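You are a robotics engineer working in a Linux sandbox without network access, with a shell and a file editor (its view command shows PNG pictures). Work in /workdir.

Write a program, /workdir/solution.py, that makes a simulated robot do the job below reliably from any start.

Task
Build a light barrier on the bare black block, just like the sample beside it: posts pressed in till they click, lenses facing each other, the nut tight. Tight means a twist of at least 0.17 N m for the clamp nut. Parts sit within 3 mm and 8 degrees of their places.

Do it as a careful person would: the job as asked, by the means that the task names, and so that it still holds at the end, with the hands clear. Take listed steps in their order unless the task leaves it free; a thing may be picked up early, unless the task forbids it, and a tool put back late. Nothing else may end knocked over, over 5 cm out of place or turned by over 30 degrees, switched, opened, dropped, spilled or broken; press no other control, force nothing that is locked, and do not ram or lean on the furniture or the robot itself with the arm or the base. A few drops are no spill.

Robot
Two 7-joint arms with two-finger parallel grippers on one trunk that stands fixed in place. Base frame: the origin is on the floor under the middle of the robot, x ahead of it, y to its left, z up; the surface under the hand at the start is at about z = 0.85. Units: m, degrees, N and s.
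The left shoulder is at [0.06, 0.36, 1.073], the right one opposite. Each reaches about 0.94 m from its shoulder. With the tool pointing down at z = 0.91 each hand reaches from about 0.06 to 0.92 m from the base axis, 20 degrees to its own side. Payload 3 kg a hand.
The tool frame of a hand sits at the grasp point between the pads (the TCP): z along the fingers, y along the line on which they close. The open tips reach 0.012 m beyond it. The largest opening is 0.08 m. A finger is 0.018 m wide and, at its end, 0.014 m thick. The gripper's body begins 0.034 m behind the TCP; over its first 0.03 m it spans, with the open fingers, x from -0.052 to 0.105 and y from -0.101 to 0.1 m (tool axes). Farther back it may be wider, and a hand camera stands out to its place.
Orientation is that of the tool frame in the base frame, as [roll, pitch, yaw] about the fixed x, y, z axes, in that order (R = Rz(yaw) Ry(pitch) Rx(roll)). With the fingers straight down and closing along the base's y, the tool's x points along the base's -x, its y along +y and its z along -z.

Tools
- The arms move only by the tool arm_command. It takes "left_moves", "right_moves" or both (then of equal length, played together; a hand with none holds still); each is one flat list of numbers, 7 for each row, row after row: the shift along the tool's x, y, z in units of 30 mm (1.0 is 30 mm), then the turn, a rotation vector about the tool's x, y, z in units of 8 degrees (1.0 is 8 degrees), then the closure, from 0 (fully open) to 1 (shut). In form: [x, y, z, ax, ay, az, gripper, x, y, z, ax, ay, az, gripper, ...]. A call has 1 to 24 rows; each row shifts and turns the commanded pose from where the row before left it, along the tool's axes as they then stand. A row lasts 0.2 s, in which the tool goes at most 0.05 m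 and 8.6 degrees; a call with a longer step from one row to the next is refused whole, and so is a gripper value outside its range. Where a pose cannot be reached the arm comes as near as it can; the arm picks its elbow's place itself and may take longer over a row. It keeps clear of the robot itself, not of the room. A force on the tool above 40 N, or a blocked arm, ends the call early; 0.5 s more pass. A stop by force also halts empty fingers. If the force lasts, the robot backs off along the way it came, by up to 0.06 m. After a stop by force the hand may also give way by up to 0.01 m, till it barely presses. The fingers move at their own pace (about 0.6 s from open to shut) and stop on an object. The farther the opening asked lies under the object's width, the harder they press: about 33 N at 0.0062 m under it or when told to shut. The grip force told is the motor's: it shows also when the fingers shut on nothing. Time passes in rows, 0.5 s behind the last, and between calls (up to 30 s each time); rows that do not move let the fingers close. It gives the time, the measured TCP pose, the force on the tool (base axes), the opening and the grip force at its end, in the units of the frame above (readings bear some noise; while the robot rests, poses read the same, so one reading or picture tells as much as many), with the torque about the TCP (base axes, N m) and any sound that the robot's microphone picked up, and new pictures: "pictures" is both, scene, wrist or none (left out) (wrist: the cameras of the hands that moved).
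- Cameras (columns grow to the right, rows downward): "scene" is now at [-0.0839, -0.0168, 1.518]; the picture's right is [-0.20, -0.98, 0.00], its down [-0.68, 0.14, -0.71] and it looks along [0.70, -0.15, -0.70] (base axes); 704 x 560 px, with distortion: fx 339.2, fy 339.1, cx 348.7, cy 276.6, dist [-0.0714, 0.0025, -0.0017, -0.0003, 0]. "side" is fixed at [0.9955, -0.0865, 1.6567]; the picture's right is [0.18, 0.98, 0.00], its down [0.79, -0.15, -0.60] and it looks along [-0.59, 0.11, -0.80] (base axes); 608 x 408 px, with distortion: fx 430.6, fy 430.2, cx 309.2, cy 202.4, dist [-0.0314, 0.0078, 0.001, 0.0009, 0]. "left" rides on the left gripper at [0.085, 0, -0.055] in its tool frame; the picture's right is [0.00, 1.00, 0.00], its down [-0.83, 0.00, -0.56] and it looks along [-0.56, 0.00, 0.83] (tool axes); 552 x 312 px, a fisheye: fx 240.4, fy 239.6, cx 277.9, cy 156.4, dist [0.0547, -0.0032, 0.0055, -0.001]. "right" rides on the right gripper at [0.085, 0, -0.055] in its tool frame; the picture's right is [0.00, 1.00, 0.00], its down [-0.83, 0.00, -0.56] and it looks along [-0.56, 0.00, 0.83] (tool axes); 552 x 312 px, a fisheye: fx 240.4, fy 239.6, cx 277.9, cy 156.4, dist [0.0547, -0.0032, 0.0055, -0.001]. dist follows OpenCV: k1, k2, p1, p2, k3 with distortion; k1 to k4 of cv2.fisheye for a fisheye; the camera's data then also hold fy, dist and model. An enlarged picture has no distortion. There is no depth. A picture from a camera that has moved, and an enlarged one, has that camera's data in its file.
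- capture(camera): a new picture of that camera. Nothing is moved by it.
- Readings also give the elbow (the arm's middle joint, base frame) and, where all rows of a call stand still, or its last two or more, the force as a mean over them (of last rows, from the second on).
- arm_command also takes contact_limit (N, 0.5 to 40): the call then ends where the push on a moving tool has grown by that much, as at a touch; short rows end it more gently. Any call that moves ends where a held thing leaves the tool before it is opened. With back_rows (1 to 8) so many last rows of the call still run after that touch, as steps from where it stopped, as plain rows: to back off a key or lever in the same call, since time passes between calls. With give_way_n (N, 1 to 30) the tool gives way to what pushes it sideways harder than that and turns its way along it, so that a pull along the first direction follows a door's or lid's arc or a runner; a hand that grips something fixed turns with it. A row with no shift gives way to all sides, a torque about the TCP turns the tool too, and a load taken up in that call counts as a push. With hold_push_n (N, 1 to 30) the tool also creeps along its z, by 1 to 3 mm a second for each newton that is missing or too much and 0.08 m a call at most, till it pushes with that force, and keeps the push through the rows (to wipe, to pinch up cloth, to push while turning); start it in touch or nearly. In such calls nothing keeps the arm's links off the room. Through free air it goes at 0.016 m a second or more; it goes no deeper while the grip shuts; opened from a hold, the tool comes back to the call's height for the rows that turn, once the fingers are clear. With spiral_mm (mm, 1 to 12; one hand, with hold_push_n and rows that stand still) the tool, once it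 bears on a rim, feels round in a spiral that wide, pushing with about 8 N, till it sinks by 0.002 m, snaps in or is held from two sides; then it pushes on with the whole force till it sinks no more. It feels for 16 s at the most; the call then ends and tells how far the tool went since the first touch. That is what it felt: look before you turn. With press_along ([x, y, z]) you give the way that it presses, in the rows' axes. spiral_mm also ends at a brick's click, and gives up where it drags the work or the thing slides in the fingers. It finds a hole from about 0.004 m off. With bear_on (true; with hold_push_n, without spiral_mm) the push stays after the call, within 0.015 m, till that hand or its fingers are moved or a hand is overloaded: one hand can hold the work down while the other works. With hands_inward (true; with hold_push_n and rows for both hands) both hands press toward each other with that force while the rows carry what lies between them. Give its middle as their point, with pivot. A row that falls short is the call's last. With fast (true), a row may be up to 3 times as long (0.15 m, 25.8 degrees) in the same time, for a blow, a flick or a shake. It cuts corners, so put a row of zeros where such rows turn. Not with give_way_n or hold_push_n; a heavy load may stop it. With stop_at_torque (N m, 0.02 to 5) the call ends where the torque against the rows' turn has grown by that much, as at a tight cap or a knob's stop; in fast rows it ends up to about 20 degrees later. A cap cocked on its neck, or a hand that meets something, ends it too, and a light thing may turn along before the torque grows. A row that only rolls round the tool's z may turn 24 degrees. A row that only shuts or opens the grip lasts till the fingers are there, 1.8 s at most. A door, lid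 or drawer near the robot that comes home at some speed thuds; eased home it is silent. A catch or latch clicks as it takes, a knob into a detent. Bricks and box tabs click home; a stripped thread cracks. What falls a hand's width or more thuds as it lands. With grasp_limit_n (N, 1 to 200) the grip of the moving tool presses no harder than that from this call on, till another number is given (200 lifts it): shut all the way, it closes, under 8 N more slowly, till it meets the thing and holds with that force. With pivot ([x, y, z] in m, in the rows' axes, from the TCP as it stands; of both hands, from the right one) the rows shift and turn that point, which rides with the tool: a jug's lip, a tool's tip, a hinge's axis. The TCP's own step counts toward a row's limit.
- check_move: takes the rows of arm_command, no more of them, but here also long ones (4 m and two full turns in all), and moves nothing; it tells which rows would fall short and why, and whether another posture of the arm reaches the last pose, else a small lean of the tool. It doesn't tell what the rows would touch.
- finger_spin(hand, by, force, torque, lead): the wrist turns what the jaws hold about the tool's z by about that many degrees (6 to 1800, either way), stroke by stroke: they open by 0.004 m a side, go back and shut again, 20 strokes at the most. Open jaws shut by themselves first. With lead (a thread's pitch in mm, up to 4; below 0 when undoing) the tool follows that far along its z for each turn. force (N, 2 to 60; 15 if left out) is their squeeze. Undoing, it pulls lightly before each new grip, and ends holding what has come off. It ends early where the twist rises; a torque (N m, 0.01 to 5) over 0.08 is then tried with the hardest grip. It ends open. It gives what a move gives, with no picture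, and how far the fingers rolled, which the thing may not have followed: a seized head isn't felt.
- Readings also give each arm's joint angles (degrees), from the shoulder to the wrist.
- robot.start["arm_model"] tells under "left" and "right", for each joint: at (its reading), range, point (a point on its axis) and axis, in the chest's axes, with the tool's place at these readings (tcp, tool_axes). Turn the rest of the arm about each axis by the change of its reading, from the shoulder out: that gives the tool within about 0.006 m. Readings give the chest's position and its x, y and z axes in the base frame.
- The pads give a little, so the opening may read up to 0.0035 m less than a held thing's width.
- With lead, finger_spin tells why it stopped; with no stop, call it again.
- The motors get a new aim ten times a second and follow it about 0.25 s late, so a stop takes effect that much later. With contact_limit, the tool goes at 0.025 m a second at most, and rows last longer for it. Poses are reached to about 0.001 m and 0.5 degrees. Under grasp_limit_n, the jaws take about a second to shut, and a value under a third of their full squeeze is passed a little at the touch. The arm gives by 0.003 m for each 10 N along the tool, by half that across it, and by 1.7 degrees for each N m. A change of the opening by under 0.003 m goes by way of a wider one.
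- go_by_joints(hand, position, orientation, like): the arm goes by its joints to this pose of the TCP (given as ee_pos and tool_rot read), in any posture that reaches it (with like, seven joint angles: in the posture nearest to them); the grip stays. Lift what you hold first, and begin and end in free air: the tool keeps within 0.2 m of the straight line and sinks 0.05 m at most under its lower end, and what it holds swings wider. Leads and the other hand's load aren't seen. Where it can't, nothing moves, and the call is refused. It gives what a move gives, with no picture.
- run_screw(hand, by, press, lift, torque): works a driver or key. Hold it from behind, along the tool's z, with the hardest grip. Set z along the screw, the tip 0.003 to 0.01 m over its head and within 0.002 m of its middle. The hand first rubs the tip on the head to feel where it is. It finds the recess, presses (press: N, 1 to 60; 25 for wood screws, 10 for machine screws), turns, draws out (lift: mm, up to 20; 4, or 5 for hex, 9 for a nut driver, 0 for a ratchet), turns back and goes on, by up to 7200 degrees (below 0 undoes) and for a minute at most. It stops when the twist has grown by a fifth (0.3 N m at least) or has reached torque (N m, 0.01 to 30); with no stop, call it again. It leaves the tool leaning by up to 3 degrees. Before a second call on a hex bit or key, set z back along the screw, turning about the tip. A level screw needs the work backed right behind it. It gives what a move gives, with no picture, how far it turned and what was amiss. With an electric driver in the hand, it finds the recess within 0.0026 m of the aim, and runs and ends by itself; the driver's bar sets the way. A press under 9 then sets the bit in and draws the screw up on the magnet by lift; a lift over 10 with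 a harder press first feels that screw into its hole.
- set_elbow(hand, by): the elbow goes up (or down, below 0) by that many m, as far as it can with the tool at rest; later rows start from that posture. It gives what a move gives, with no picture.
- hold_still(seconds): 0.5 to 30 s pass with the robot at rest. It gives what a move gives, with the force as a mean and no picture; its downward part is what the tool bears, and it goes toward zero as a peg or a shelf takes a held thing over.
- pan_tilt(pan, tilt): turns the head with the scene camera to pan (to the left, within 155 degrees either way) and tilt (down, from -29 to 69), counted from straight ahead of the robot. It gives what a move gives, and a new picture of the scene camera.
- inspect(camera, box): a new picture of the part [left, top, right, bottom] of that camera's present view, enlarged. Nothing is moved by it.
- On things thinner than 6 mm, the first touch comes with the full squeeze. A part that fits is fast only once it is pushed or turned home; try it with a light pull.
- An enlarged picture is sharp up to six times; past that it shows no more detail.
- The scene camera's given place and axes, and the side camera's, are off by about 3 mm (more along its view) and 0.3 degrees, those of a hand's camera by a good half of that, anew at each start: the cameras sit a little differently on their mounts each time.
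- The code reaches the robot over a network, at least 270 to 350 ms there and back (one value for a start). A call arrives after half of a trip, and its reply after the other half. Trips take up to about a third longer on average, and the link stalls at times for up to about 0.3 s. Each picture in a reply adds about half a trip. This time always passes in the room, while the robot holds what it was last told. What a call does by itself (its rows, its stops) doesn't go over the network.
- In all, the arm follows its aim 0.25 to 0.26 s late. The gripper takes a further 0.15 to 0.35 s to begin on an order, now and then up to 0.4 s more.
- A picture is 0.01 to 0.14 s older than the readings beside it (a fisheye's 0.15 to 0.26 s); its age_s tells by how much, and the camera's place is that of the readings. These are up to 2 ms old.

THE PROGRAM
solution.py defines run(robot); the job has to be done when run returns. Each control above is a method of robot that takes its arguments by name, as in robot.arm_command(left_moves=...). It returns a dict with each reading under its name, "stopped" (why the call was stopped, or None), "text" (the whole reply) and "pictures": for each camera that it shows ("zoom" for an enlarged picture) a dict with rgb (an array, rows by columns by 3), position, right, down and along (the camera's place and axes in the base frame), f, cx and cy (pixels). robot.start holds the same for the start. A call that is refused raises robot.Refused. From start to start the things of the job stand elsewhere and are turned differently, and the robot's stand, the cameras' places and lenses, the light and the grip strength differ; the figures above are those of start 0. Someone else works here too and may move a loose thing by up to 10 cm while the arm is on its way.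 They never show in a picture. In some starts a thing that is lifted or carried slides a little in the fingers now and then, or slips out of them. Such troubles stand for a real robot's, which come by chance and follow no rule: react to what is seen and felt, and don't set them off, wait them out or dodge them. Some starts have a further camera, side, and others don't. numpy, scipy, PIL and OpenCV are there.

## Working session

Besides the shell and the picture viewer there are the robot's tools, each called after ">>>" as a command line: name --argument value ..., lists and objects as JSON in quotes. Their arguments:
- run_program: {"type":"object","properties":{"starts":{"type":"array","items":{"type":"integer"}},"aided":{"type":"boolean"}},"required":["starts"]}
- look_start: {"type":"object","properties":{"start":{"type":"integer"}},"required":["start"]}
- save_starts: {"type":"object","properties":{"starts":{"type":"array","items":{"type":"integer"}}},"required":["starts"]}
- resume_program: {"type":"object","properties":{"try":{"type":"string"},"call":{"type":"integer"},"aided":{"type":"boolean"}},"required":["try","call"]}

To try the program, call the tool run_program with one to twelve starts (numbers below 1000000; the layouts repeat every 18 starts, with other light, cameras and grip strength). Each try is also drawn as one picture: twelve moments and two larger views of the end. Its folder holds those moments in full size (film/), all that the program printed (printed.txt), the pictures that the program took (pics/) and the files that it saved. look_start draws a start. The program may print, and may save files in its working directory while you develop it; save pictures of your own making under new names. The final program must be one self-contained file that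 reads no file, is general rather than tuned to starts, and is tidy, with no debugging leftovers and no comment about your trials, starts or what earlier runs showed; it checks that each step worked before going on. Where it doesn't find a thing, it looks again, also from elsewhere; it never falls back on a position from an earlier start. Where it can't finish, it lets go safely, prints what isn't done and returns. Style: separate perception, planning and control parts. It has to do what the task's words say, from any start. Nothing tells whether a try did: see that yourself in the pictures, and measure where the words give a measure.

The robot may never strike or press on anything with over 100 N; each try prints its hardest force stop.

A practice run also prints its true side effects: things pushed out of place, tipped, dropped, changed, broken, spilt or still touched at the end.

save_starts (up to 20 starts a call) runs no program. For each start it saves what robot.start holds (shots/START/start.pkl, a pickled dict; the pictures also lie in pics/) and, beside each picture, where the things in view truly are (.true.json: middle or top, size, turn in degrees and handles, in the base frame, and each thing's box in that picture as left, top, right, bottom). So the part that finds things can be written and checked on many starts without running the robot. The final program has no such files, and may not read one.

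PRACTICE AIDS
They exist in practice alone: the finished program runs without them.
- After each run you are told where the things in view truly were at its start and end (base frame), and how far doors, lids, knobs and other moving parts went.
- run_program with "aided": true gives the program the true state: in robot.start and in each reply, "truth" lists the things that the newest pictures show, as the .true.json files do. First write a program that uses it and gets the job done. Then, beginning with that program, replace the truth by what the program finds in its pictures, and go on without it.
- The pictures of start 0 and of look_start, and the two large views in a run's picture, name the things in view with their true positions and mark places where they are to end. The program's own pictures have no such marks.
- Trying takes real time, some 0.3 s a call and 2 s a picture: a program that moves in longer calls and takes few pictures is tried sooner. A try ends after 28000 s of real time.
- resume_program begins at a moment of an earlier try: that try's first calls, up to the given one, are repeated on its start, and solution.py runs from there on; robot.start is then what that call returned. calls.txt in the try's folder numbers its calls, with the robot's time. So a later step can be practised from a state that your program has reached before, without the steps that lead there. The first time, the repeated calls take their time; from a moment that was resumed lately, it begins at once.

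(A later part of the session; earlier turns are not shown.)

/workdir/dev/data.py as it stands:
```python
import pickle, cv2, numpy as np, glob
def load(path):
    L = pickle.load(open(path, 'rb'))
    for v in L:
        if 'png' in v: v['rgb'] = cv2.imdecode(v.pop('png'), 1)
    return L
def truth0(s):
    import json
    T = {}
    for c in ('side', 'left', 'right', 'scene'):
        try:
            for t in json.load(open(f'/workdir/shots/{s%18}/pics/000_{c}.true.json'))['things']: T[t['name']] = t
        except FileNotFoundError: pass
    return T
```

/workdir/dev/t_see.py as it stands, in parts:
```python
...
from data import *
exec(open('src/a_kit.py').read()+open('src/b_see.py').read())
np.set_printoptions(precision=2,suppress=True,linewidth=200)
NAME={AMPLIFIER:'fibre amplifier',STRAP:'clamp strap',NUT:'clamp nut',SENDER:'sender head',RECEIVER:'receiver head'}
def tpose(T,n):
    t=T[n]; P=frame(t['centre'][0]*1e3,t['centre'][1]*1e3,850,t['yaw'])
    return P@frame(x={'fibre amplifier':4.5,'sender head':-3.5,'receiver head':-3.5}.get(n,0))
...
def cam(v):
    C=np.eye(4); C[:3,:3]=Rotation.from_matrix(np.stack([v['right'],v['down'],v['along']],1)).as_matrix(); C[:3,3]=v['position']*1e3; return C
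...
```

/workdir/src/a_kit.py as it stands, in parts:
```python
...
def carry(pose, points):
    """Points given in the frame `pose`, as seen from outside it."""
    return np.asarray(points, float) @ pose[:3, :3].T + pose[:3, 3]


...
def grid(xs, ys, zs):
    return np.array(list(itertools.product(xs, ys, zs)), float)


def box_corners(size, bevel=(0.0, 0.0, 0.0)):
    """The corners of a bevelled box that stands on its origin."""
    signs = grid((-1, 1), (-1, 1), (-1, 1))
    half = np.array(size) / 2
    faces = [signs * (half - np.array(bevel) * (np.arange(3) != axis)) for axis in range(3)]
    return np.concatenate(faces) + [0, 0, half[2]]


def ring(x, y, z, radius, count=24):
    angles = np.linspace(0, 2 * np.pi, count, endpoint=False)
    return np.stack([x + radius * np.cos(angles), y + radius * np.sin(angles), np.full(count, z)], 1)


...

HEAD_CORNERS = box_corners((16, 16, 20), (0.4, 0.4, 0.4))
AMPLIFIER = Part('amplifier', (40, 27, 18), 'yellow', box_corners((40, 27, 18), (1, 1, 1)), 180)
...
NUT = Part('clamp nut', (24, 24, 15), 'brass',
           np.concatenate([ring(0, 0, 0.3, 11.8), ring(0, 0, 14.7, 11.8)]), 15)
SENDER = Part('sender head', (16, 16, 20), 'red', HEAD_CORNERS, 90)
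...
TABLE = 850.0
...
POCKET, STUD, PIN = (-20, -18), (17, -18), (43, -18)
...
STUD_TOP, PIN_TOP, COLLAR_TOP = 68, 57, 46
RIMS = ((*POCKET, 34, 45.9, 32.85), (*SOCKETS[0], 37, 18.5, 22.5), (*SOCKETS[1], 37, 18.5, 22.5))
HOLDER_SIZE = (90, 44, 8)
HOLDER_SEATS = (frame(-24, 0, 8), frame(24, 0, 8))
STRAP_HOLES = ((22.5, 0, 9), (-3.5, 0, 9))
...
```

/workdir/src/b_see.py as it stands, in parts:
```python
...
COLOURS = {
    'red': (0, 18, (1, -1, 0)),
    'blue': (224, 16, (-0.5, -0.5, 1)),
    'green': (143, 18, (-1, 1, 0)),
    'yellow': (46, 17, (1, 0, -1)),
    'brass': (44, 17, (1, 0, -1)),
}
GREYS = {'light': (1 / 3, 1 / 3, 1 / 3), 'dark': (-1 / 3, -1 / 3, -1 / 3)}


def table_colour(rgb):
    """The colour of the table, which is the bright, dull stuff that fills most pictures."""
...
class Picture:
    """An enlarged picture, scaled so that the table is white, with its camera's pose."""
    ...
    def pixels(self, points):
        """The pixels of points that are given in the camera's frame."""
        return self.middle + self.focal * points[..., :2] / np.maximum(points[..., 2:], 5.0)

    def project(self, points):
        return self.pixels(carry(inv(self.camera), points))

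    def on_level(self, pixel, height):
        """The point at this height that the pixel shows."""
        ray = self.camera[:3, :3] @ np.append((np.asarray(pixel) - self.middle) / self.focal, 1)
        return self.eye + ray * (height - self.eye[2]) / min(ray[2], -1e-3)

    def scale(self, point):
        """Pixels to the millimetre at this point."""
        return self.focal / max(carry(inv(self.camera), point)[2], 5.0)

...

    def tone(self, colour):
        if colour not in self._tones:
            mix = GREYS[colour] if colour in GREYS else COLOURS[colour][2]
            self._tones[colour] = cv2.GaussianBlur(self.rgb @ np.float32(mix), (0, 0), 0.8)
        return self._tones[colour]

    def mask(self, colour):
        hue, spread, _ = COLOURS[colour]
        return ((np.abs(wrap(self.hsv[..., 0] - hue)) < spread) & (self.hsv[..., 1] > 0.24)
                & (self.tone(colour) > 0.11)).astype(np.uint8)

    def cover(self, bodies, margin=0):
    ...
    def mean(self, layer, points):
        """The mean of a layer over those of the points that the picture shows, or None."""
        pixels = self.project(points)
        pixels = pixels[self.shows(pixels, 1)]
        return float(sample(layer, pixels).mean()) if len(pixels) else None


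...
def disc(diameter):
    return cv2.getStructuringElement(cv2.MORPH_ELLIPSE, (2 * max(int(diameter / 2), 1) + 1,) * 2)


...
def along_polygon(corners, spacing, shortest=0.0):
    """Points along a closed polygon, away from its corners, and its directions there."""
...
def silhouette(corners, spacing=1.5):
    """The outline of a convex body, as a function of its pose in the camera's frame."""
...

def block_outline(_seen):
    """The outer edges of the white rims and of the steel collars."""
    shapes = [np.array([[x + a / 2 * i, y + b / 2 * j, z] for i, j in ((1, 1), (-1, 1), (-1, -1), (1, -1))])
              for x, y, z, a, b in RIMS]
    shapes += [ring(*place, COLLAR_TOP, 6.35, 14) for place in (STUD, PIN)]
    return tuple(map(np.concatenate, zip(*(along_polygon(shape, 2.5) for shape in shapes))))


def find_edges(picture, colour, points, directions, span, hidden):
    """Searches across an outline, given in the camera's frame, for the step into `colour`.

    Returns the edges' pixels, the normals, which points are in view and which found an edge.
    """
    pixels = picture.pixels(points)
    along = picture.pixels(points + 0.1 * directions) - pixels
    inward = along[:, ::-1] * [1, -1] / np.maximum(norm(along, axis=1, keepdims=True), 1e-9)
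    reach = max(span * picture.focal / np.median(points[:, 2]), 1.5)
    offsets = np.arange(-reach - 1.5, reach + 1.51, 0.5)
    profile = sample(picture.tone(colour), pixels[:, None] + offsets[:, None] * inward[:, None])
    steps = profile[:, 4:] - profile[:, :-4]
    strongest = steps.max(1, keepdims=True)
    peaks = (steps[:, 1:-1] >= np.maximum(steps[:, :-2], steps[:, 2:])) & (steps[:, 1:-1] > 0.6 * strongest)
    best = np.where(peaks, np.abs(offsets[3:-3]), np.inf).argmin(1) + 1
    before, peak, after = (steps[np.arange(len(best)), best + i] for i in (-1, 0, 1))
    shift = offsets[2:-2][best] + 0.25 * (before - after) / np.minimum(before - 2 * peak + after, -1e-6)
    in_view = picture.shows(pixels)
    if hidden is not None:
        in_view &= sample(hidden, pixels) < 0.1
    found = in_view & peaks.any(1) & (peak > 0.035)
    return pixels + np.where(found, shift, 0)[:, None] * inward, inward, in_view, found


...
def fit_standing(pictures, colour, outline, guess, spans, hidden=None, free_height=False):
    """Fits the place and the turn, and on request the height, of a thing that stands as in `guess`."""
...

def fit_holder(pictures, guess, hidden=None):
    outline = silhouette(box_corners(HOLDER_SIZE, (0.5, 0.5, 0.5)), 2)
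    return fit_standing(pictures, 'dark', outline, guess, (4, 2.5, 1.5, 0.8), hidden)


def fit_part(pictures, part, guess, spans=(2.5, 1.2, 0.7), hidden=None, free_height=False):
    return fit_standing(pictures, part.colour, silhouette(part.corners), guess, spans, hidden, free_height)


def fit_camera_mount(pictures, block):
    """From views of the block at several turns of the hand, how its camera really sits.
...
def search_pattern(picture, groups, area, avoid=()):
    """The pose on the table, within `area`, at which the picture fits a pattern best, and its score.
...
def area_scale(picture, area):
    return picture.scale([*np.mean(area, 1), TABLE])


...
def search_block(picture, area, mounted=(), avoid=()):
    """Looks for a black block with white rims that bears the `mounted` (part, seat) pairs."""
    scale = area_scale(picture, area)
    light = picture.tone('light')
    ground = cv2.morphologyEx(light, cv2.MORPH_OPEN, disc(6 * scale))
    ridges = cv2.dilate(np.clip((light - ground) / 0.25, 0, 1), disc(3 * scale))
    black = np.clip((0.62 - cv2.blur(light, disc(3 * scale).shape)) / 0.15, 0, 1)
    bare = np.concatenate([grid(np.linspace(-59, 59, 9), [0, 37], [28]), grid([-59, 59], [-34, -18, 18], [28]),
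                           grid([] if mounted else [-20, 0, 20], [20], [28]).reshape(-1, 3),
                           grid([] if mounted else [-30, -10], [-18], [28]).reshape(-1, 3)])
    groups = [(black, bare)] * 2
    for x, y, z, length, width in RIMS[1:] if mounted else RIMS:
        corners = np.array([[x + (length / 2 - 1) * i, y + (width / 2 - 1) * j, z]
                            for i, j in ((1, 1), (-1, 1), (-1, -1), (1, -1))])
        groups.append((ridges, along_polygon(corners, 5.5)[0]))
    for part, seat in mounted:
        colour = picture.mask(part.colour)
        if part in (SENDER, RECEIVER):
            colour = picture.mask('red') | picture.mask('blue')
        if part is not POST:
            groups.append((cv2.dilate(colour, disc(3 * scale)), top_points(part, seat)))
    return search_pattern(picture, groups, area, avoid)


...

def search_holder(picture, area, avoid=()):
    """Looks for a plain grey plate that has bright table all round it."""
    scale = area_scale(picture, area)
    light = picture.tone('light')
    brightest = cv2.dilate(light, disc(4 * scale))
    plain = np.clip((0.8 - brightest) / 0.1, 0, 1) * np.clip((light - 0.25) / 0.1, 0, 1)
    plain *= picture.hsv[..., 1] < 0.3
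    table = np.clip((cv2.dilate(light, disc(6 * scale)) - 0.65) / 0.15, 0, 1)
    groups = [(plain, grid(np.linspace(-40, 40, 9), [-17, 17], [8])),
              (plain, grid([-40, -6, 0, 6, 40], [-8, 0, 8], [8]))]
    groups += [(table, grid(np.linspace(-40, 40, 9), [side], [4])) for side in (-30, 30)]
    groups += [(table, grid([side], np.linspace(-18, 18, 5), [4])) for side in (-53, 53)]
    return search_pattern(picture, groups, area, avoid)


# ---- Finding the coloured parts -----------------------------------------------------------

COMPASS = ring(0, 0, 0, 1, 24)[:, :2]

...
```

View /workdir/pics/a.png

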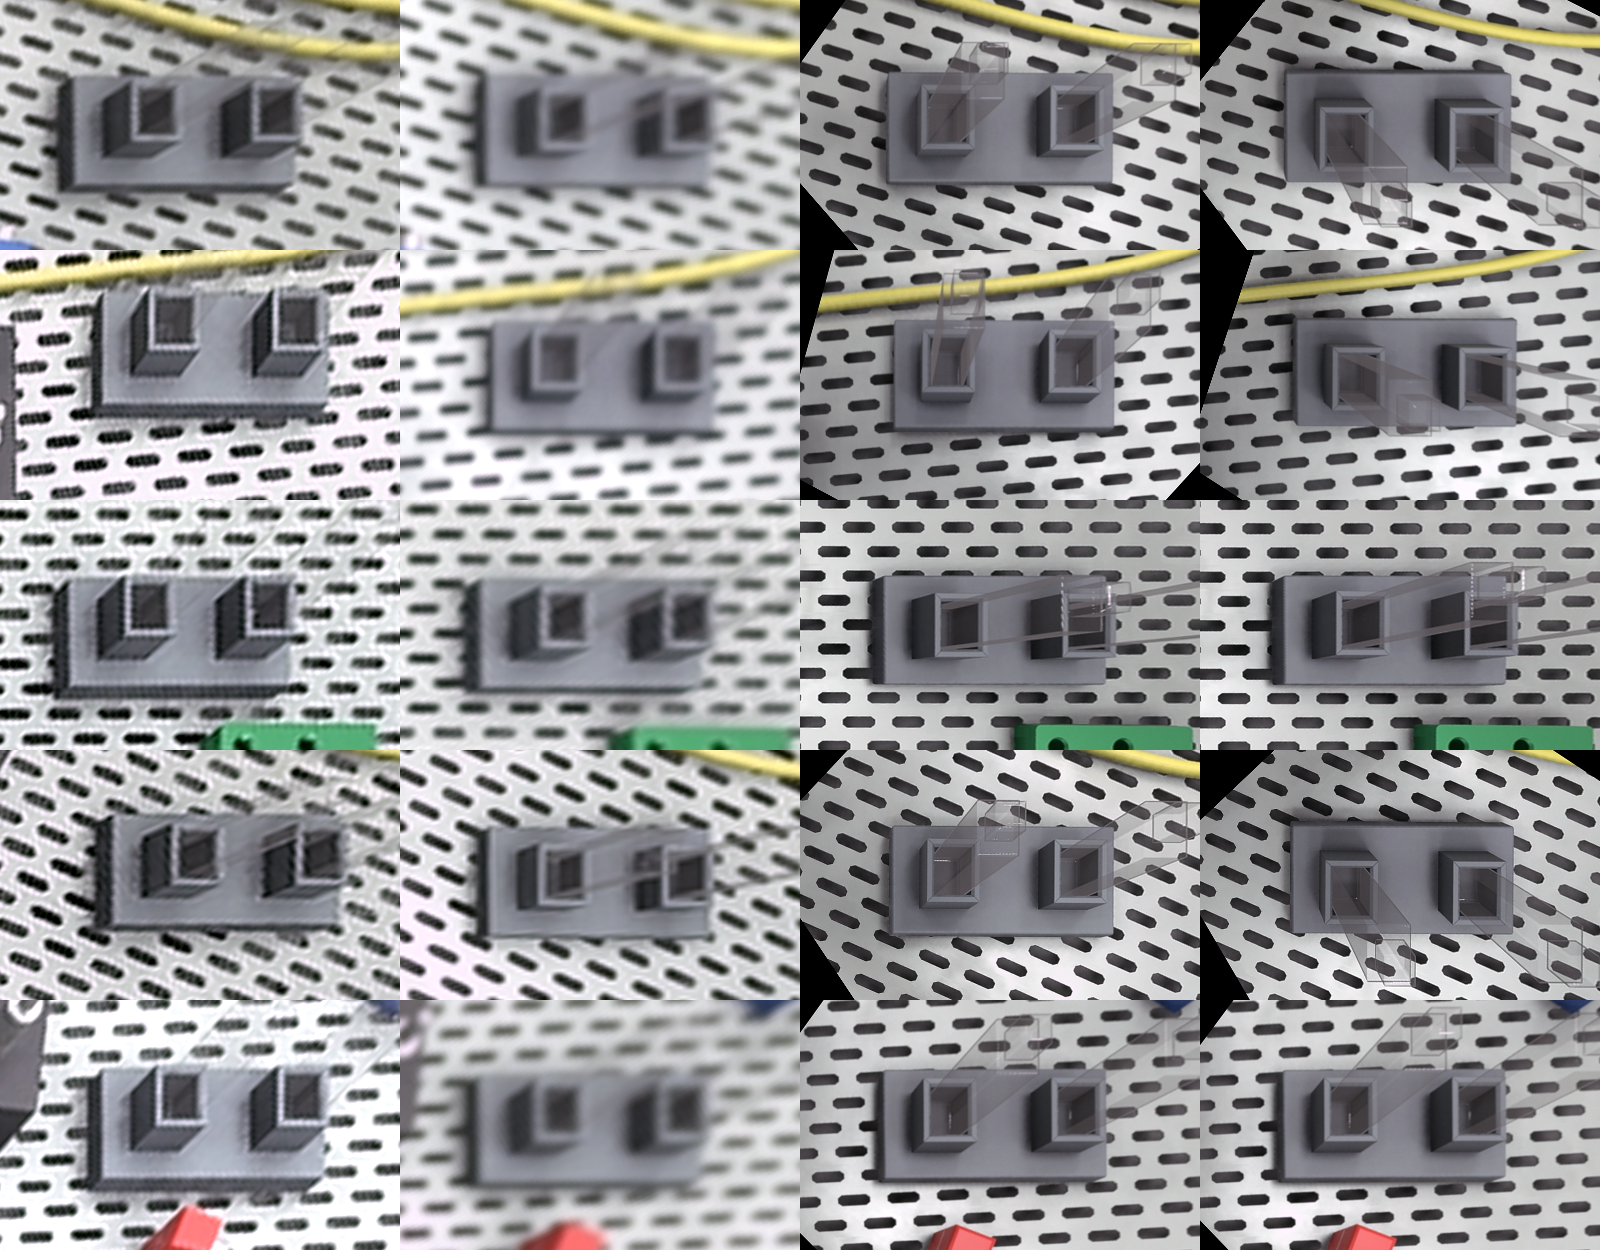

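```bash
cd /workdir && python3 - <<'E'
s=open('src/b_see.py').read()
s=s.replace('''    def tone(self, colour):
        if colour not in self._tones:
            mix = GREYS[colour] if colour in GREYS else COLOURS[colour][2]
            self._tones[colour] = cv2.GaussianBlur(self.rgb @ np.float32(mix), (0, 0), 0.8)
        return self._tones[colour]
''','''    def tone(self, colour):
        """How strong a colour is, pixel by pixel; 'plain' is 'light' with the table's slots filled in."""
        if colour not in self._tones:
            if colour == 'plain':
                slot = disc(7.5 * self.scale(self.on_level(np.array(self.shape[::-1]) / 2, TABLE)))
                self._tones[colour] = cv2.morphologyEx(self.tone('light'), cv2.MORPH_CLOSE, slot)
            else:
                mix = (1 / 3, 1 / 3, 1 / 3) if colour == 'light' else COLOURS[colour][2]
                self._tones[colour] = cv2.GaussianBlur(self.rgb @ np.float32(mix), (0, 0), 0.8)
        return self._tones[colour]
''')
s=s.replace("GREYS = {'light': (1 / 3, 1 / 3, 1 / 3), 'dark': (-1 / 3, -1 / 3, -1 / 3)}\n","")
a=s.index("def fit_holder"); b=s.index("def fit_part")
s=s[:a]+'''def fit_holder(pictures, guess, hidden=None):
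    rough = fit_standing(pictures, 'plain', plate_outline, guess, (8, 5, 3), hidden)
    return fit_standing(pictures, 'light', holder_outline, rough.pose, (1.8, 1.2, 0.7), hidden)


'''+s[b:]
a=s.index("def block_outline"); b=s.index("def find_edges")
s=s[:a]+'''def rectangle(x, y, z, length, width):
    return np.array([[x + length / 2 * i, y + width / 2 * j, z] for i, j in ((1, 1), (-1, 1), (-1, -1), (1, -1))])


def joined(outlines):
    return tuple(map(np.concatenate, zip(*outlines)))


def block_outline(_seen):
    """The outer edges of the white rims and of the steel collars."""
    shapes = [rectangle(*rim) for rim in RIMS] + [ring(*place, COLLAR_TOP, 6.35, 14) for place in (STUD, PIN)]
    return joined(along_polygon(shape, 2.5) for shape in shapes)


def plate_outline(seen):
    """The holder's plate, which is darker than the table."""
    points, directions = silhouette(box_corners(HOLDER_SIZE, (0.5, 0.5, 0.5)), 2)(seen)
    return points, -directions


def holder_outline(seen):
    """The holder's plate, and the edges where its rims meet those of their walls that show."""
    rims = [rectangle(*seat[:2, 3], HOLDER_TOP, 20, 24) for seat in HOLDER_SEATS]
    points, directions = joined(along_polygon(rim, 1.5) for rim in rims)
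    sight = inv(seen)[:3, 3] - points
    shown = np.cross(sight, directions)[:, 2] > 0.12 * norm(sight, axis=1)
    return joined([plate_outline(seen), (points[shown], directions[shown])])


'''+s[b:]
s=s.replace('''        corners = np.array([[x + (length / 2 - 1) * i, y + (width / 2 - 1) * j, z]
                            for i, j in ((1, 1), (-1, 1), (-1, -1), (1, -1))])
        groups.append((ridges, along_polygon(corners, 5.5)[0]))''','''        groups.append((ridges, along_polygon(rectangle(x, y, z, length - 2, width - 2), 5.5)[0]))''')
a=s.index("def search_holder"); b=s.index("# ---- Finding the coloured")
s=s[:a]+'''def search_holder(picture, area, avoid=()):
    """Looks for a grey plate with two dark sockets that has bright table all round it."""
    plain = picture.tone('plain')
    window = np.ones((int(70 * area_scale(picture, area)),) * 2, np.uint8)
    shade = plain / cv2.blur(cv2.morphologyEx(plain, cv2.MORPH_CLOSE, window), window.shape)
    grey = np.clip((0.92 - shade) / 0.12, 0, 1) * (picture.hsv[..., 1] < 0.3)
    plate = grey * np.clip((shade - 0.3) / 0.15, 0, 1)
    hollow = grey * np.clip((0.68 - shade) / 0.25, 0, 1)
    table = np.clip((shade - 0.7) / 0.18, 0, 1)
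    groups = [(plate, grid(np.linspace(-41, 41, 9), [-18, 18], [8])),
              (plate, grid([-41, -3, 3, 41], [-9, 0, 9], [8]))]
    groups += [(hollow, carry(seat, grid([-3, 3], [-4, 4], [10]))) for seat in HOLDER_SEATS]
    groups += [(table, grid(np.linspace(-40, 40, 9), [side], [4])) for side in (-29, 29)]
    groups += [(table, grid([side], np.linspace(-18, 18, 5), [4])) for side in (-52, 52)]
    return search_pattern(picture, groups, area, avoid)


'''+s[b:]
open('src/b_see.py','w').write(s)
s=open('src/a_kit.py').read().replace("HOLDER_SIZE = (90, 44, 8)\n","HOLDER_SIZE, HOLDER_TOP = (90, 44, 8), 20\n"); open('src/a_kit.py','w').write(s)
E
python3 dev/t_see.py 1 2 3 4 5 6 | grep -E "zoom|^     [01]" | sed -E 's/ S .* H / H /; s/ red.*//'
cat > dev/t3.py <<'E'
from t_see import *
import dataclasses
D={}
for s in (1,2,3,4,5,6):
    L=load(f'runs/013_start{s}/log.pkl'); T=truth0(s)
    off=np.mean([(v['position']-v['p']-v['R']@[.085,0,-.055])*1e3 for v in L if 'p' in v],0)
    V=L[4:]; P=[]
    for v in V:
        C=cam(v); C[:3,3]-=off; P.append(Picture(v,C,table_colour(v['rgb'])))
    m=fit_camera_mount(P[1:4],tpose(T,'barrier block'))
    for p in P: p.camera=p.camera@m.pose
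    for v,p in zip(V[6:],P[6:]):
        q=[k for k in NAME if NAME[k]==v['tag']][0]; Q=tpose(T,v['tag'])
        f=fit_part([p],q,Q); seen=inv(p.camera)@f.pose
        pts,d=silhouette(q.corners)(seen); c=carry(seen,pts)
        e,n,vis,ok=find_edges(p,q.colour,c,d@seen[:3,:3].T,1.2,None)
        g=-((e-p.pixels(c))*n).sum(1)*c[:,2]/p.focal
        for a,b,gg in zip(pts[ok],d[ok],g[ok]):
            k='vert' if abs(b[2])>.7 else ('top' if a[2]>q.size[2]/2 else 'bot')+('' if q is NUT else 'X' if abs(b[0])>.7 else 'Y')
            D.setdefault((q.colour,k),[]).append(gg)
for k in sorted(D): print(k,len(D[k]),np.percentile(D[k],[20,50,80]),end=' ; ')
E
python3 dev/t3.py
```

```text
scenezoom H (-9.0 1.0 -2.0) 0.77 (-7.8 -0.5 -4.5) 0.53
overzoom H (-3.0 -2.0 -2.0) 0.79 (-2.4 -1.0 -0.6) 0.70
     0.98(0.7 -0.6 -0.3)0.76 0.97(0.7 -0.9 -0.3)0.80
scenezoom H (307.0 -108.0 -15.0) 0.73 (313.6 -106.5 -11.3) 0.23
overzoom H (1.0 0.0 0.0) 0.81 (0.5 -0.7 -0.9) 0.75
     0.95(-0.7 0.8 -0.3)0.50 0.97(0.2 -0.5 -0.2)0.67
scenezoom H (-1.0 -1.0 -14.0) 0.75 (-3.7 -3.8 -7.2) 0.45
overzoom H (2.0 5.0 -4.0) 0.78 (0.4 3.2 0.3) 0.79
     0.97(-0.8 1.3 0.4)0.64 0.97(-1.6 2.0 0.5)0.47
scenezoom H (-399.0 390.0 85.0) 0.72 (-401.1 381.7 -89.7) 0.25
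overzoom H (-357.0 231.0 -70.0) 0.71 (-358.6 231.3 -63.6) 0.14
     0.85(-0.6 -0.7 -0.3)0.58 0.82(-0.4 -0.6 -0.2)0.63
scenezoom H (-7.0 0.0 -19.0) 0.73 (1.3 -7.5 -20.1) 0.39
overzoom H (-1.0 0.0 1.0) 0.81 (-1.8 -2.3 -0.8) 0.66
     0.96(-3.0 0.5 -0.4)0.50 0.99(-2.4 -0.1 -0.4)0.47
scenezoom H (-24.0 1.0 -72.0) 0.71 (-23.2 0.6 -68.6) 0.25
overzoom H (-246.0 142.0 -67.0) 0.70 (-244.2 141.8 -70.2) 0.21
     0.98(-1.3 1.2 0.2)0.55 0.98(-1.5 1.5 0.3)0.61
('blue', 'botX') 60 [-0.18 -0.14 -0.09] ; ('blue', 'botY') 60 [-0.19 -0.13 -0.07] ; ('blue', 'topX') 60 [-0.28 -0.2  -0.13] ; ('blue', 'topY') 60 [-0.27 -0.2  -0.11] ; ('blue', 'vert') 144 [-0.04  0.03  0.11] ; ('brass', 'bot') 70 [-1.04 -0.65 -0.32] ; ('brass', 'top') 158 [-0.04  0.02  0.19] ; ('brass', 'vert') 103 [-0.34  0.01  0.36] ; ('green', 'botX') 202 [-0.06 -0.02  0.04] ; ('green', 'botY') 39 [-0.49 -0.03  0.01] ; ('green', 'topX') 240 [-0.05 -0.02  0.01] ; ('green', 'topY') 80 [-0.09 -0.01  0.09] ; ('green', 'vert') 68 [-0.4  -0.19 -0.  ] ; ('red', 'botX') 60 [-0.24 -0.16 -0.08] ; ('red', 'botY') 56 [-0.19 -0.08 -0.02] ; ('red', 'topX') 60 [-0.19 -0.11 -0.04] ; ('red', 'topY') 60 [-0.32 -0.16 -0.08] ; ('red', 'vert') 141 [-0.02  0.06  0.13] ; ('yellow', 'botX') 150 [-0.02  0.01  0.05] ; ('yellow', 'botY') 82 [0.02 0.06 0.11] ; ('yellow', 'topX') 150 [-0.02  0.01  0.06] ; ('yellow', 'topY') 96 [0.05 0.08 0.11] ; ('yellow', 'vert') 120 [0.05 0.37 0.47] ; 
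```

```bash
cd /workdir && cat > dev/t2.py <<'E'
from t_see import *
out=[]
for s in (1,2,4,6):
    L=load(f'runs/013_start{s}/log.pkl'); T=truth0(s)
    if 'post holder' not in T: T['post holder']=dict(centre=[.778,-.079],yaw=-45)
    H=tpose(T,'post holder'); row=[]
    for v in (L[1],L[3],L[8]):
        p=Picture(v,cam(v),table_colour(v['rgb'])); g=np.arange(-80,80,.6); X,Y=np.meshgrid(g,-g[50:-50])
        uv=p.project(carry(H,np.stack([X,Y,0*X+8],-1))).astype(np.float32)
        b=cv2.GaussianBlur(p.rgb[...,2]-p.rgb[...,:2].mean(2),(0,0),1.5*p.scale(H[:3,3]))
        for im in (p.tone('plain')*210,128+b*1500):
            row.append(np.clip(cv2.remap(im,uv[...,0],uv[...,1],cv2.INTER_CUBIC),0,255).astype(np.uint8))
    out.append(np.hstack(row))
cv2.imwrite('pics/a.png',np.vstack(out))
E
python3 dev/t2.py
```

```text
(no output)
```

View /workdir/pics/a.png

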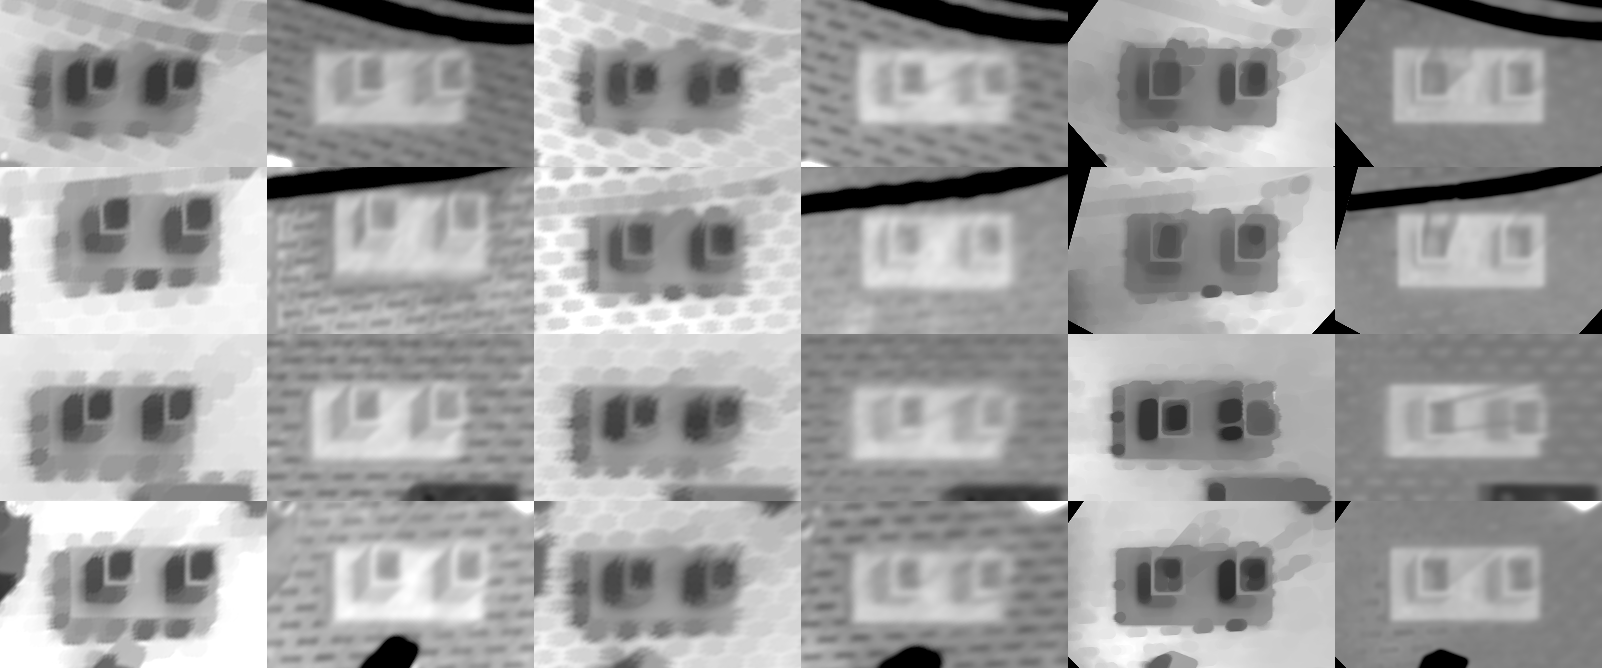

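```bash
cd /workdir && python3 - <<'E'
s=open('src/b_see.py').read()
a=s.index("    def tone(self"); b=s.index("    def mask(self")
s=s[:a]+'''    def tone(self, colour):
        """How strong a colour is, pixel by pixel. 'slate' is the faint blue of the holder."""
        if colour == 'slate':
            return np.clip(5 * cv2.GaussianBlur(self.tone('blue'), (0, 0), 1.0), -0.1, 0.5)
        if colour not in self._tones:
            mix = (1 / 3, 1 / 3, 1 / 3) if colour == 'light' else COLOURS[colour][2]
            self._tones[colour] = cv2.GaussianBlur(self.rgb @ np.float32(mix), (0, 0), 0.8)
        return self._tones[colour]

'''+s[b:]
s=s.replace('''    rough = fit_standing(pictures, 'plain', plate_outline, guess, (8, 5, 3), hidden)
    return fit_standing(pictures, 'light', holder_outline, rough.pose, (1.8, 1.2, 0.7), hidden)
''','''    rough = fit_standing(pictures, 'slate', plate_outline, guess, (6, 4, 2.5, 1.5), hidden)
    return fit_standing(pictures, 'light', holder_outline, rough.pose, (1.2, 0.7), hidden)
''')
a=s.index("def plate_outline"); b=s.index("def holder_outline")
s=s[:a]+'''def plate_outline(_seen):
    """The top of the holder's plate."""
    length, width, height = HOLDER_SIZE
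    return along_polygon(rectangle(0, 0, height, length - 0.6, width - 0.6), 2)


'''+s[b:]
s=s.replace('''    """The holder's plate, and the edges where its rims meet those of their walls that show."""
''','''    """The dark holder against the table, and the edges where its rims meet walls that show."""
    plate, around = silhouette(box_corners(HOLDER_SIZE, (0.5, 0.5, 0.5)), 2)(seen)
''').replace("joined([plate_outline(seen), (points","joined([(plate, -around), (points")
a=s.index("def search_holder"); b=s.index("# ---- Finding the coloured")
s=s[:a]+'''def search_holder(picture, area, avoid=()):
    """Looks for a slate-grey plate of the holder's size."""
    tint = cv2.blur(picture.tone('blue'), disc(3 * area_scale(picture, area)).shape)
    slate = np.clip((tint - 0.01) / 0.05, 0, 1) * (picture.hsv[..., 1] < 0.27) * (picture.tone('light') < 0.95)
    other = 1 - np.clip((tint - 0.01) / 0.05, 0, 1)
    groups = [(slate, grid([-41, -3, 3, 41], [-9, 0, 9], [8]))]
    for side in (-1, 1):
        groups += [(slate, grid(np.linspace(-42, 42, 9), [19 * side], [8])),
                   (other, grid(np.linspace(-40, 40, 9), [27 * side], [8])),
                   (other, grid([50 * side], np.linspace(-18, 18, 5), [8]))]
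    return search_pattern(picture, groups, area, avoid)


'''+s[b:]
s=s.replace("    return joined(along_polygon(shape","    return joined(along_polygon(shape")
open('src/b_see.py','w').write(s)
s=open('src/a_kit.py').read()
s=s.replace("box_corners((16, 16, 20), (0.4, 0.4, 0.4))","box_corners((16, 16, 20), (0.6, 0.6, 0.7))").replace("ring(0, 0, 0.3, 11.8), ring(0, 0, 14.7, 11.8)","ring(0, 0, 1.2, 11.8), ring(0, 0, 14.7, 11.8)")
open('src/a_kit.py','w').write(s)
E
python3 dev/t_see.py 1 2 3 4 5 6 | grep -E "zoom|^     [01]" | sed -E 's/ S .* B [^ ]* [^ ]* [^ ]* [^ ]* (.*) H / B \1 H /; s/ red.*brass/ brass/; s/yellow.*//'; python3 dev/t3.py
```

```text
scenezoom B (-4.4 0.5 -0.3) 0.95 H (-6.0 1.0 -2.0) 0.77 (-6.6 1.6 0.2) 0.68
overzoom B (-1.7 -0.2 -0.4) 0.67 H (0.0 -2.0 -2.0) 0.85 (-2.3 -1.0 -0.6) 0.70
     0.79(0.7 -0.6 -0.3)0.76 0.79(0.7 -0.9 -0.3)0.80 brass(-0.0 -0.7 7.1)0.61 
scenezoom B (10.7 3.5 0.6) 0.79 H (10.0 3.0 5.0) 0.81 (11.8 2.5 -0.6) 0.75
overzoom B (2.3 -1.9 0.5) 0.82 H (1.0 -3.0 0.0) 0.84 (0.5 -0.7 -0.9) 0.75
     0.87(0.2 -0.2 -0.3)0.60 0.80(0.2 -0.5 -0.2)0.67 brass(0.5 0.4 7.0)0.58 
scenezoom B (-0.9 -1.4 0.0) 0.66 H (-1.0 -1.0 1.0) 0.82 (0.1 -1.4 0.8) 0.82
overzoom B (0.8 2.4 0.1) 0.94 H (2.0 2.0 1.0) 0.80 (0.4 3.2 0.3) 0.79
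     0.76(0.8 -0.3 0.4)0.84 0.79(0.6 -0.2 0.4)0.72 brass(-0.3 -0.1 -4.4)0.55 
scenezoom B (-6.1 2.5 0.1) 0.90 H (-6.0 3.0 0.0) 0.84 (-8.4 4.1 0.0) 0.69
overzoom B (-3.4 -0.1 -0.4) 0.89 H (-6.0 0.0 0.0) 0.81 (-5.1 0.7 -0.3) 0.87
     0.82(-0.6 -0.7 -0.3)0.58 0.82(-0.4 -0.6 -0.2)0.63 brass(-0.1 -0.6 -0.5)0.67 
scenezoom B (7.7 -0.6 1.3) 0.77 H (11.0 -3.0 1.0) 0.81 (9.9 -1.2 -0.1) 0.69
overzoom B (0.5 -2.4 0.4) 0.95 H (-1.0 -3.0 1.0) 0.83 (-1.8 -2.3 -0.9) 0.66
     0.80(0.1 -0.7 -0.4)0.77 0.82(0.2 -1.1 -0.4)0.77 brass(0.1 -0.5 0.2)0.62 
scenezoom B (4.8 -2.9 -1.0) 0.92 H (6.0 -5.0 3.0) 0.74 (4.1 -2.8 -0.3) 0.81
overzoom B (-3.7 1.9 -0.2) 0.59 H (-3.0 1.0 3.0) 0.79 (-3.7 2.4 -1.2) 0.64
     0.80(-0.2 -0.1 0.2)0.70 0.80(-0.2 0.1 0.3)0.71 brass(0.7 -0.4 4.2)0.70 
('blue', 'botX') 54 [-0.12 -0.05  0.  ] ; ('blue', 'botY') 54 [-0.12 -0.03  0.02] ; ('blue', 'topX') 54 [-0.18 -0.05  0.02] ; ('blue', 'topY') 54 [-0.09 -0.03  0.01] ; ('blue', 'vert') 144 [0.03 0.11 0.21] ; ('brass', 'bot') 106 [-1.06 -0.72 -0.24] ; ('brass', 'top') 158 [-0.05  0.02  0.19] ; ('brass', 'vert') 104 [-0.28  0.1   0.4 ] ; ('green', 'botX') 202 [-0.06 -0.02  0.04] ; ('green', 'botY') 39 [-0.49 -0.03  0.01] ; ('green', 'topX') 240 [-0.05 -0.02  0.01] ; ('green', 'topY') 80 [-0.09 -0.01  0.09] ; ('green', 'vert') 68 [-0.4  -0.19 -0.  ] ; ('red', 'botX') 54 [-0.06 -0.01  0.02] ; ('red', 'botY') 50 [-0.06 -0.01  0.03] ; ('red', 'topX') 54 [-0.06 -0.01  0.03] ; ('red', 'topY') 54 [-0.27 -0.05  0.03] ; ('red', 'vert') 141 [0.   0.13 0.29] ; ('yellow', 'botX') 150 [-0.02  0.01  0.05] ; ('yellow', 'botY') 82 [0.02 0.06 0.11] ; ('yellow', 'topX') 150 [-0.02  0.01  0.06] ; ('yellow', 'topY') 96 [0.05 0.08 0.11] ; ('yellow', 'vert') 120 [0.05 0.37 0.47] ; 
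```

```bash
cd /workdir
cat dev/ex3.py | head -70; grep -h -E "spiral|push|snap" runs/00[6-9]_start0/printed.txt | cut -c1-420 | head -14
```

```text
def run(robot):
    T = {t['name']: t for t in robot.start['truth']}
    log = []
    def zoom(cam, c, P, half, tag):
        u, v = project(c, np.array(P))[0]
        H, W = c['rgb'].shape[:2]
        box = [int(max(0, u - half)), int(max(0, v - half)), int(min(W, u + half)), int(min(H, v + half))]
        r = robot.inspect(camera=cam, box=box)
        z = r['pictures']['zoom']; z['tag'] = tag; z['p'] = L.p; z['R'] = L.R
        log.append(z)
    L = Arm(robot, 'left')
    pc, Rc = L.p.copy(), L.R.copy()
    def go(p, R, **kw):
        nonlocal pc, Rc
        rows = L.rows(p, R, p0=pc, R0=Rc)
        for i in range(0, len(rows), 24): r = L.cmd(rows[i:i+24], **kw)
        pc, Rc = np.array(p, float), R
        print('t', r['t'], 'err mm', np.round((L.p - pc) * 1e3, 1), 'deg', np.round(np.degrees(Rot.from_matrix(L.R @ Rc.T).as_rotvec()), 2), L.F, r['stopped'])
        return r
    P = np.array([0.49, 0.044, 1.0])
    go(P, down(0))
    for yaw in (0, 90):
        go(P, down(yaw))
        zoom('scene', robot.start['pictures']['scene'], P + [0, 0, 0.05], 75, 'hand')
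        zoom('side', robot.start['pictures']['side'], P + [0, 0, 0.05], 95, 'hand')
    def view(P, yaw, dist, half, tag, tilt=0, roll=0):
        R = down(yaw) @ Rot.from_euler('yx', [tilt, roll], degrees=True).as_matrix()
        cam = np.array([0.085, 0, -0.055]); al = np.array([-0.5626, 0, 0.8267])
        p = np.array(P) - R @ (cam + al * dist)
        r = go(p, R)
        c = dict(robot.start['pictures']['left']); A = L.R @ np.array([[0,1,0],[-.8267,0,-.5626],[-.5626,0,.8267]]).T
        c['position'] = L.p + L.R @ cam; c['right'], c['down'], c['along'] = A.T
        zoom('left', c, P, half, tag)
    B = np.array(T['barrier block']['centre'])
    for yaw, dist, tilt, roll in [(44, .17, 0, 0), (44, .27, 0, 0), (-46, .2, 25, 0), (-46, .22, -25, 0), (-46, .22, 0, 20), (-136, .2, 0, 0), (-136, .2, 25, 0), (-200, .2, 0, 0)]:
        view(B, yaw, dist, 18 / dist, 'block', tilt, roll)
    go(L.p + [0, 0, 0.06], down(-100))
    go(L.p, down(-45))
    H = np.array(T['post holder']['centre']) + [0, 0, 0.025]
    view(H, -45, .2, 60, 'holder', -25)
    view(H, 0, .2, 60, 'holder', -25)
    view(H, 45, .2, 60, 'holder', -25)
    go(L.p + [0, 0, 0.06], down(32))
    S = np.array(T['sample barrier']['centre'])
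    view(S, 32, .24, 80, 'sample', -25)
    view(S, 32, .24, 80, 'sample', 25)
    pickle.dump(log, open('log.pkl', 'wb'))
spiral t=51.0 p=[463.   42.2 909.2] rot=[179.9, -0.2, 44.1] F=[ 1.1 -0.1 -1. ] T=[ 0.05  0.   -0.01] w=0.0176 g=33.3 ['the left tool went since the first touch: [-0.0008, 0.0, 0.0]', 'stopped in row 5 (left hand): it sank and bears again, or is held from two sides; the commanded pose is now the measured one']
push t=53.9 p=[463.   42.1 909.2] rot=[179.9, -0.2, 44.1] F=[-2.2  2.4  7. ] T=[0.03 0.06 0.  ] w=0.0176 g=32.9 []
push t=89.1 p=[466.4  44.7 926.2] rot=[179.9, 0.0, 120.0] F=[-0.8  0.6  4.3] T=[ 0.06  0.02 -0.03] w=0.0229 g=33.0 []
spiral t=191.7 p=[533.7  54.8 922.2] rot=[180.0, -0.1, 41.5] F=[0.5 0.9 0. ] T=[-0.03  0.01  0.04] w=0.0156 g=32.9 ['the left tool went since the first touch: [-0.0006, 0.0, -0.0007]', 'heard: snap', 'stopped in row 5 (left hand): it sank and bears again, or is held from two sides; the commanded pose is now the measured one']
push t=194.2 p=[533.7  54.8 922.2] rot=[180.0, -0.2, 41.5] F=[-1.7  1.8  8.8] T=[0.03 0.06 0.  ] w=0.0156 g=32.8 []
push t=196.6 p=[533.8  54.8 922.1] rot=[180.0, -0.2, 41.5] F=[-4.2  3.2 16.4] T=[0.04 0.1  0.01] w=0.0156 g=32.3 []
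push t=199.1 p=[533.8  54.8 922.1] rot=[179.9, -0.2, 41.4] F=[-6.   4.5 19.8] T=[0.03 0.14 0.01] w=0.0156 g=33.2 []
push t=201.5 p=[533.9  54.8 922. ] rot=[179.9, -0.2, 41.5] F=[-7.8  5.3 24.3] T=[0.01 0.19 0.07] w=0.0156 g=33.2 []
spiral t=231.6 p=[532.9  54.5 945.6] rot=[179.4, -0.4, 41.2] F=[ 1.8 -1.2  0.5] T=[ 0.02 -0.03  0.01] w=0.0157 g=33.0 ['the left tool went since the first touch: [-0.0007, 0.0001, 0.0001]', 'stopped in row 5 (left hand): it sank and bears again, or is held from two sides; the commanded pose is now the measured one']
push t=234.1 p=[533.   54.4 945.6] rot=[179.4, -0.4, 41.2] F=[ 0.2  0.2 10.7] T=[0.03 0.07 0.03] w=0.0157 g=32.9 []
push t=236.6 p=[533.1  54.2 945.5] rot=[179.4, -0.5, 41.2] F=[-0.3  0.8 15.1] T=[0.06 0.11 0.04] w=0.0157 g=32.5 []
push t=239.1 p=[533.3  54.  945.5] rot=[179.3, -0.5, 41.2] F=[-2.3  3.5 20.1] T=[ 0.04  0.12 -0.01] w=0.0157 g=32.9 []
```

```bash
cd /workdir && grep -n "" runs/010_start0/printed.txt | cut -c1-260 | head -42; cat dev/ex4.py | head -50
```

```text
1:start t=151.0 p=[466.9  44.3 917.7] rot=[-179.9, 0.1, -159.4] F=[-0.3 -0.7  0.1] T=[ 0.    0.   -0.01] w=0.0229 g=32.8 []
2:  settle 1 [ 0.6  0.9 -0.1]
3:grip t=158.9 p=[466.7  44.7 924.6] rot=[-179.9, -0.1, -160.0] F=[ 2.8 -3.4  0.1] T=[-0.02  0.    0.02] w=0.023 g=9.7 []
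4:turn t=163.9 p=[465.7  44.5 924.1] rot=[179.8, 0.0, -10.6] F=[ 0.5 -6.9 -0.1] T=[-0.02 -0.01 -0.03] w=0.023 g=9.5 []
5:   TRUTH clamp nut [0.466, 0.044, 0.914] 65.0 0
6:   TRUTH barrier block [0.491, 0.043, 0.884] -136.0 0
7:  settle 1 [-0.2  0.  -0.5]
8:grip t=173.2 p=[466.1  44.4 923.7] rot=[-180.0, 0.1, -160.2] F=[ 0.  -0.1 -0.3] T=[ 0.01 -0.02  0.  ] w=0.0227 g=9.2 []
9:turn t=178.2 p=[466.6  44.3 923.3] rot=[179.9, 0.1, -10.6] F=[ 4.2 -4.2  0.6] T=[ 0.01 -0.01  0.  ] w=0.0227 g=9.7 []
10:   TRUTH clamp nut [0.466, 0.044, 0.913] -145.0 0
11:   TRUTH barrier block [0.491, 0.043, 0.884] -136.0 0
12:  settle 1 [-0.1  0.   0.3]
13:grip t=187.3 p=[466.3  44.3 924.1] rot=[179.9, -0.1, -159.8] F=[ 0.8  0.6 -0.3] T=[ 0.01  0.   -0.01] w=0.0234 g=9.5 []
14:turn t=192.4 p=[466.1  44.3 923.4] rot=[-179.9, 0.1, -10.3] F=[-0.3 -3.5  0.5] T=[ 0.02 -0.03  0.  ] w=0.0234 g=8.8 []
15:   TRUTH clamp nut [0.466, 0.044, 0.913] 5.0 0
16:   TRUTH barrier block [0.491, 0.043, 0.884] -136.0 0
17:  settle 1 [0.4 0.3 0.4]
18:grip t=202.2 p=[466.7  44.7 922.5] rot=[180.0, 0.0, -159.8] F=[ 2.9 -1.5  0.8] T=[ 0.01  0.02 -0.01] w=0.023 g=9.2 []
19:turn t=204.6 p=[466.2  44.4 922.4] rot=[-179.9, 0.1, 144.0] F=[0.  1.  0.5] T=[0.   0.02 0.06] w=0.023 g=9.4 ['stopped in row 7 (left hand): the torque grew by the amount asked; the commanded pose is now the measured one']
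20:   TRUTH clamp nut [0.466, 0.044, 0.912] -51.0 0
21:   TRUTH barrier block [0.491, 0.043, 0.884] -136.0 0
22:  settle 1 [-0.1  0.6  0.4]
23:grip t=211.0 p=[465.5  44.9 923.4] rot=[-179.8, 0.1, 139.7] F=[-1.7 -1.5 -0.1] T=[-0.02  0.1   0.01] w=0.0228 g=32.6 []
24:step t=213.5 p=[465.6  44.9 923.4] rot=[-179.7, 0.1, 137.7] F=[-0.6 -2.2 -0.3] T=[-0.01  0.05  0.04] w=0.0228 g=32.7 []
25:step t=216.1 p=[465.6  44.9 923.4] rot=[-179.8, -0.2, 135.5] F=[-4.2  0.2  0.6] T=[0.03 0.01 0.08] w=0.0228 g=32.8 []
26:   TRUTH clamp nut [0.466, 0.045, 0.912] -56.0 0
27:   TRUTH barrier block [0.491, 0.043, 0.884] -136.0 0
28:step t=219.1 p=[465.6  44.9 923.4] rot=[-179.7, -0.2, 133.6] F=[-1.6  0.5  2.8] T=[0.   0.09 0.05] w=0.0228 g=32.5 []
29:step t=221.5 p=[465.6  44.9 923.4] rot=[-179.8, 0.1, 131.6] F=[-0.2 -0.5  0.1] T=[-0.03 -0.01  0.05] w=0.0228 g=32.9 []
30:   TRUTH clamp nut [0.466, 0.045, 0.912] -60.0 0
31:   TRUTH barrier block [0.491, 0.043, 0.884] -136.0 0
32:step t=224.6 p=[465.6  44.9 923.4] rot=[-179.9, 0.0, 129.7] F=[-3.4  0.8 -0.5] T=[ 0.05 -0.1   0.03] w=0.0228 g=32.9 []
33:step t=227.0 p=[465.6  44.9 923.4] rot=[-180.0, 0.0, 127.7] F=[-3.3  0.7  0.9] T=[ 0.04 -0.05  0.07] w=0.0227 g=33.3 []
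34:   TRUTH clamp nut [0.466, 0.045, 0.912] -64.0 0
35:   TRUTH barrier block [0.491, 0.043, 0.884] -136.0 0
36:step t=230.1 p=[465.6  44.9 923.4] rot=[179.9, -0.1, 125.8] F=[-4.1  1.6  0.9] T=[ 0.05 -0.03  0.12] w=0.0227 g=33.3 []
37:step t=232.7 p=[465.7  44.9 923.4] rot=[179.9, -0.1, 123.9] F=[-2.8  1.5  3.3] T=[0.   0.   0.19] w=0.0228 g=33.7 []
38:   TRUTH clamp nut [0.466, 0.045, 0.912] -68.0 0
39:   TRUTH barrier block [0.491, 0.043, 0.884] -136.0 0
40:step t=235.8 p=[465.7  44.9 923.4] rot=[179.8, -0.1, 122.0] F=[-3.8  2.9  0.9] T=[0.01 0.   0.1 ] w=0.0228 g=33.1 []
41:step t=238.3 p=[466.   44.7 923.4] rot=[-179.9, 0.0, 119.9] F=[-2.1  0.1  0. ] T=[0.   0.13 0.16] w=0.0228 g=33.2 []
42:   TRUTH clamp nut [0.466, 0.045, 0.912] -71.0 0
def tr(robot):
    r = robot.capture(camera='left'); return [(t['yaw']) for t in r['truth'] if 'nut' in t['name'] or 'block' in t['name']]
def run(robot):
    L = Arm(robot, 'left')
    def rep(tag): print(tag, L.r['left_tool_rot'][2], L.T[2], L.w, tr(robot), (L.r['stopped'] or '')[:18], [l for l in L.r['text'].split('\n') if 'heard' in l])
    def test(lim, step, n):
        L.jaw(0.032); L.jaw(0); y = L.r['left_tool_rot'][2]
        L.cmd([[0, 0, 0, 0, 0, step / 8, 1]] * n, stop_at_torque=lim); rep(f'lim {lim} step {step} from {y}')
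    test(0.2, 1, 12); test(0.3, 1, 20); test(0.3, 1, 20); test(0.4, 2, 20); test(0.5, 2, 20); test(0.6, 8, 8)
    test(0.3, -1, 12); test(0.2, -1, 12); test(0.15, -1, 12); test(0.1, -1, 12);  test(0.1, -1, 12)
    test(0.1, 1, 20); test(0.17, 1, 20); test(0.17, 1, 20); test(0.25, 1, 20); test(0.25, 1, 20); test(0.33, 1, 20)
```

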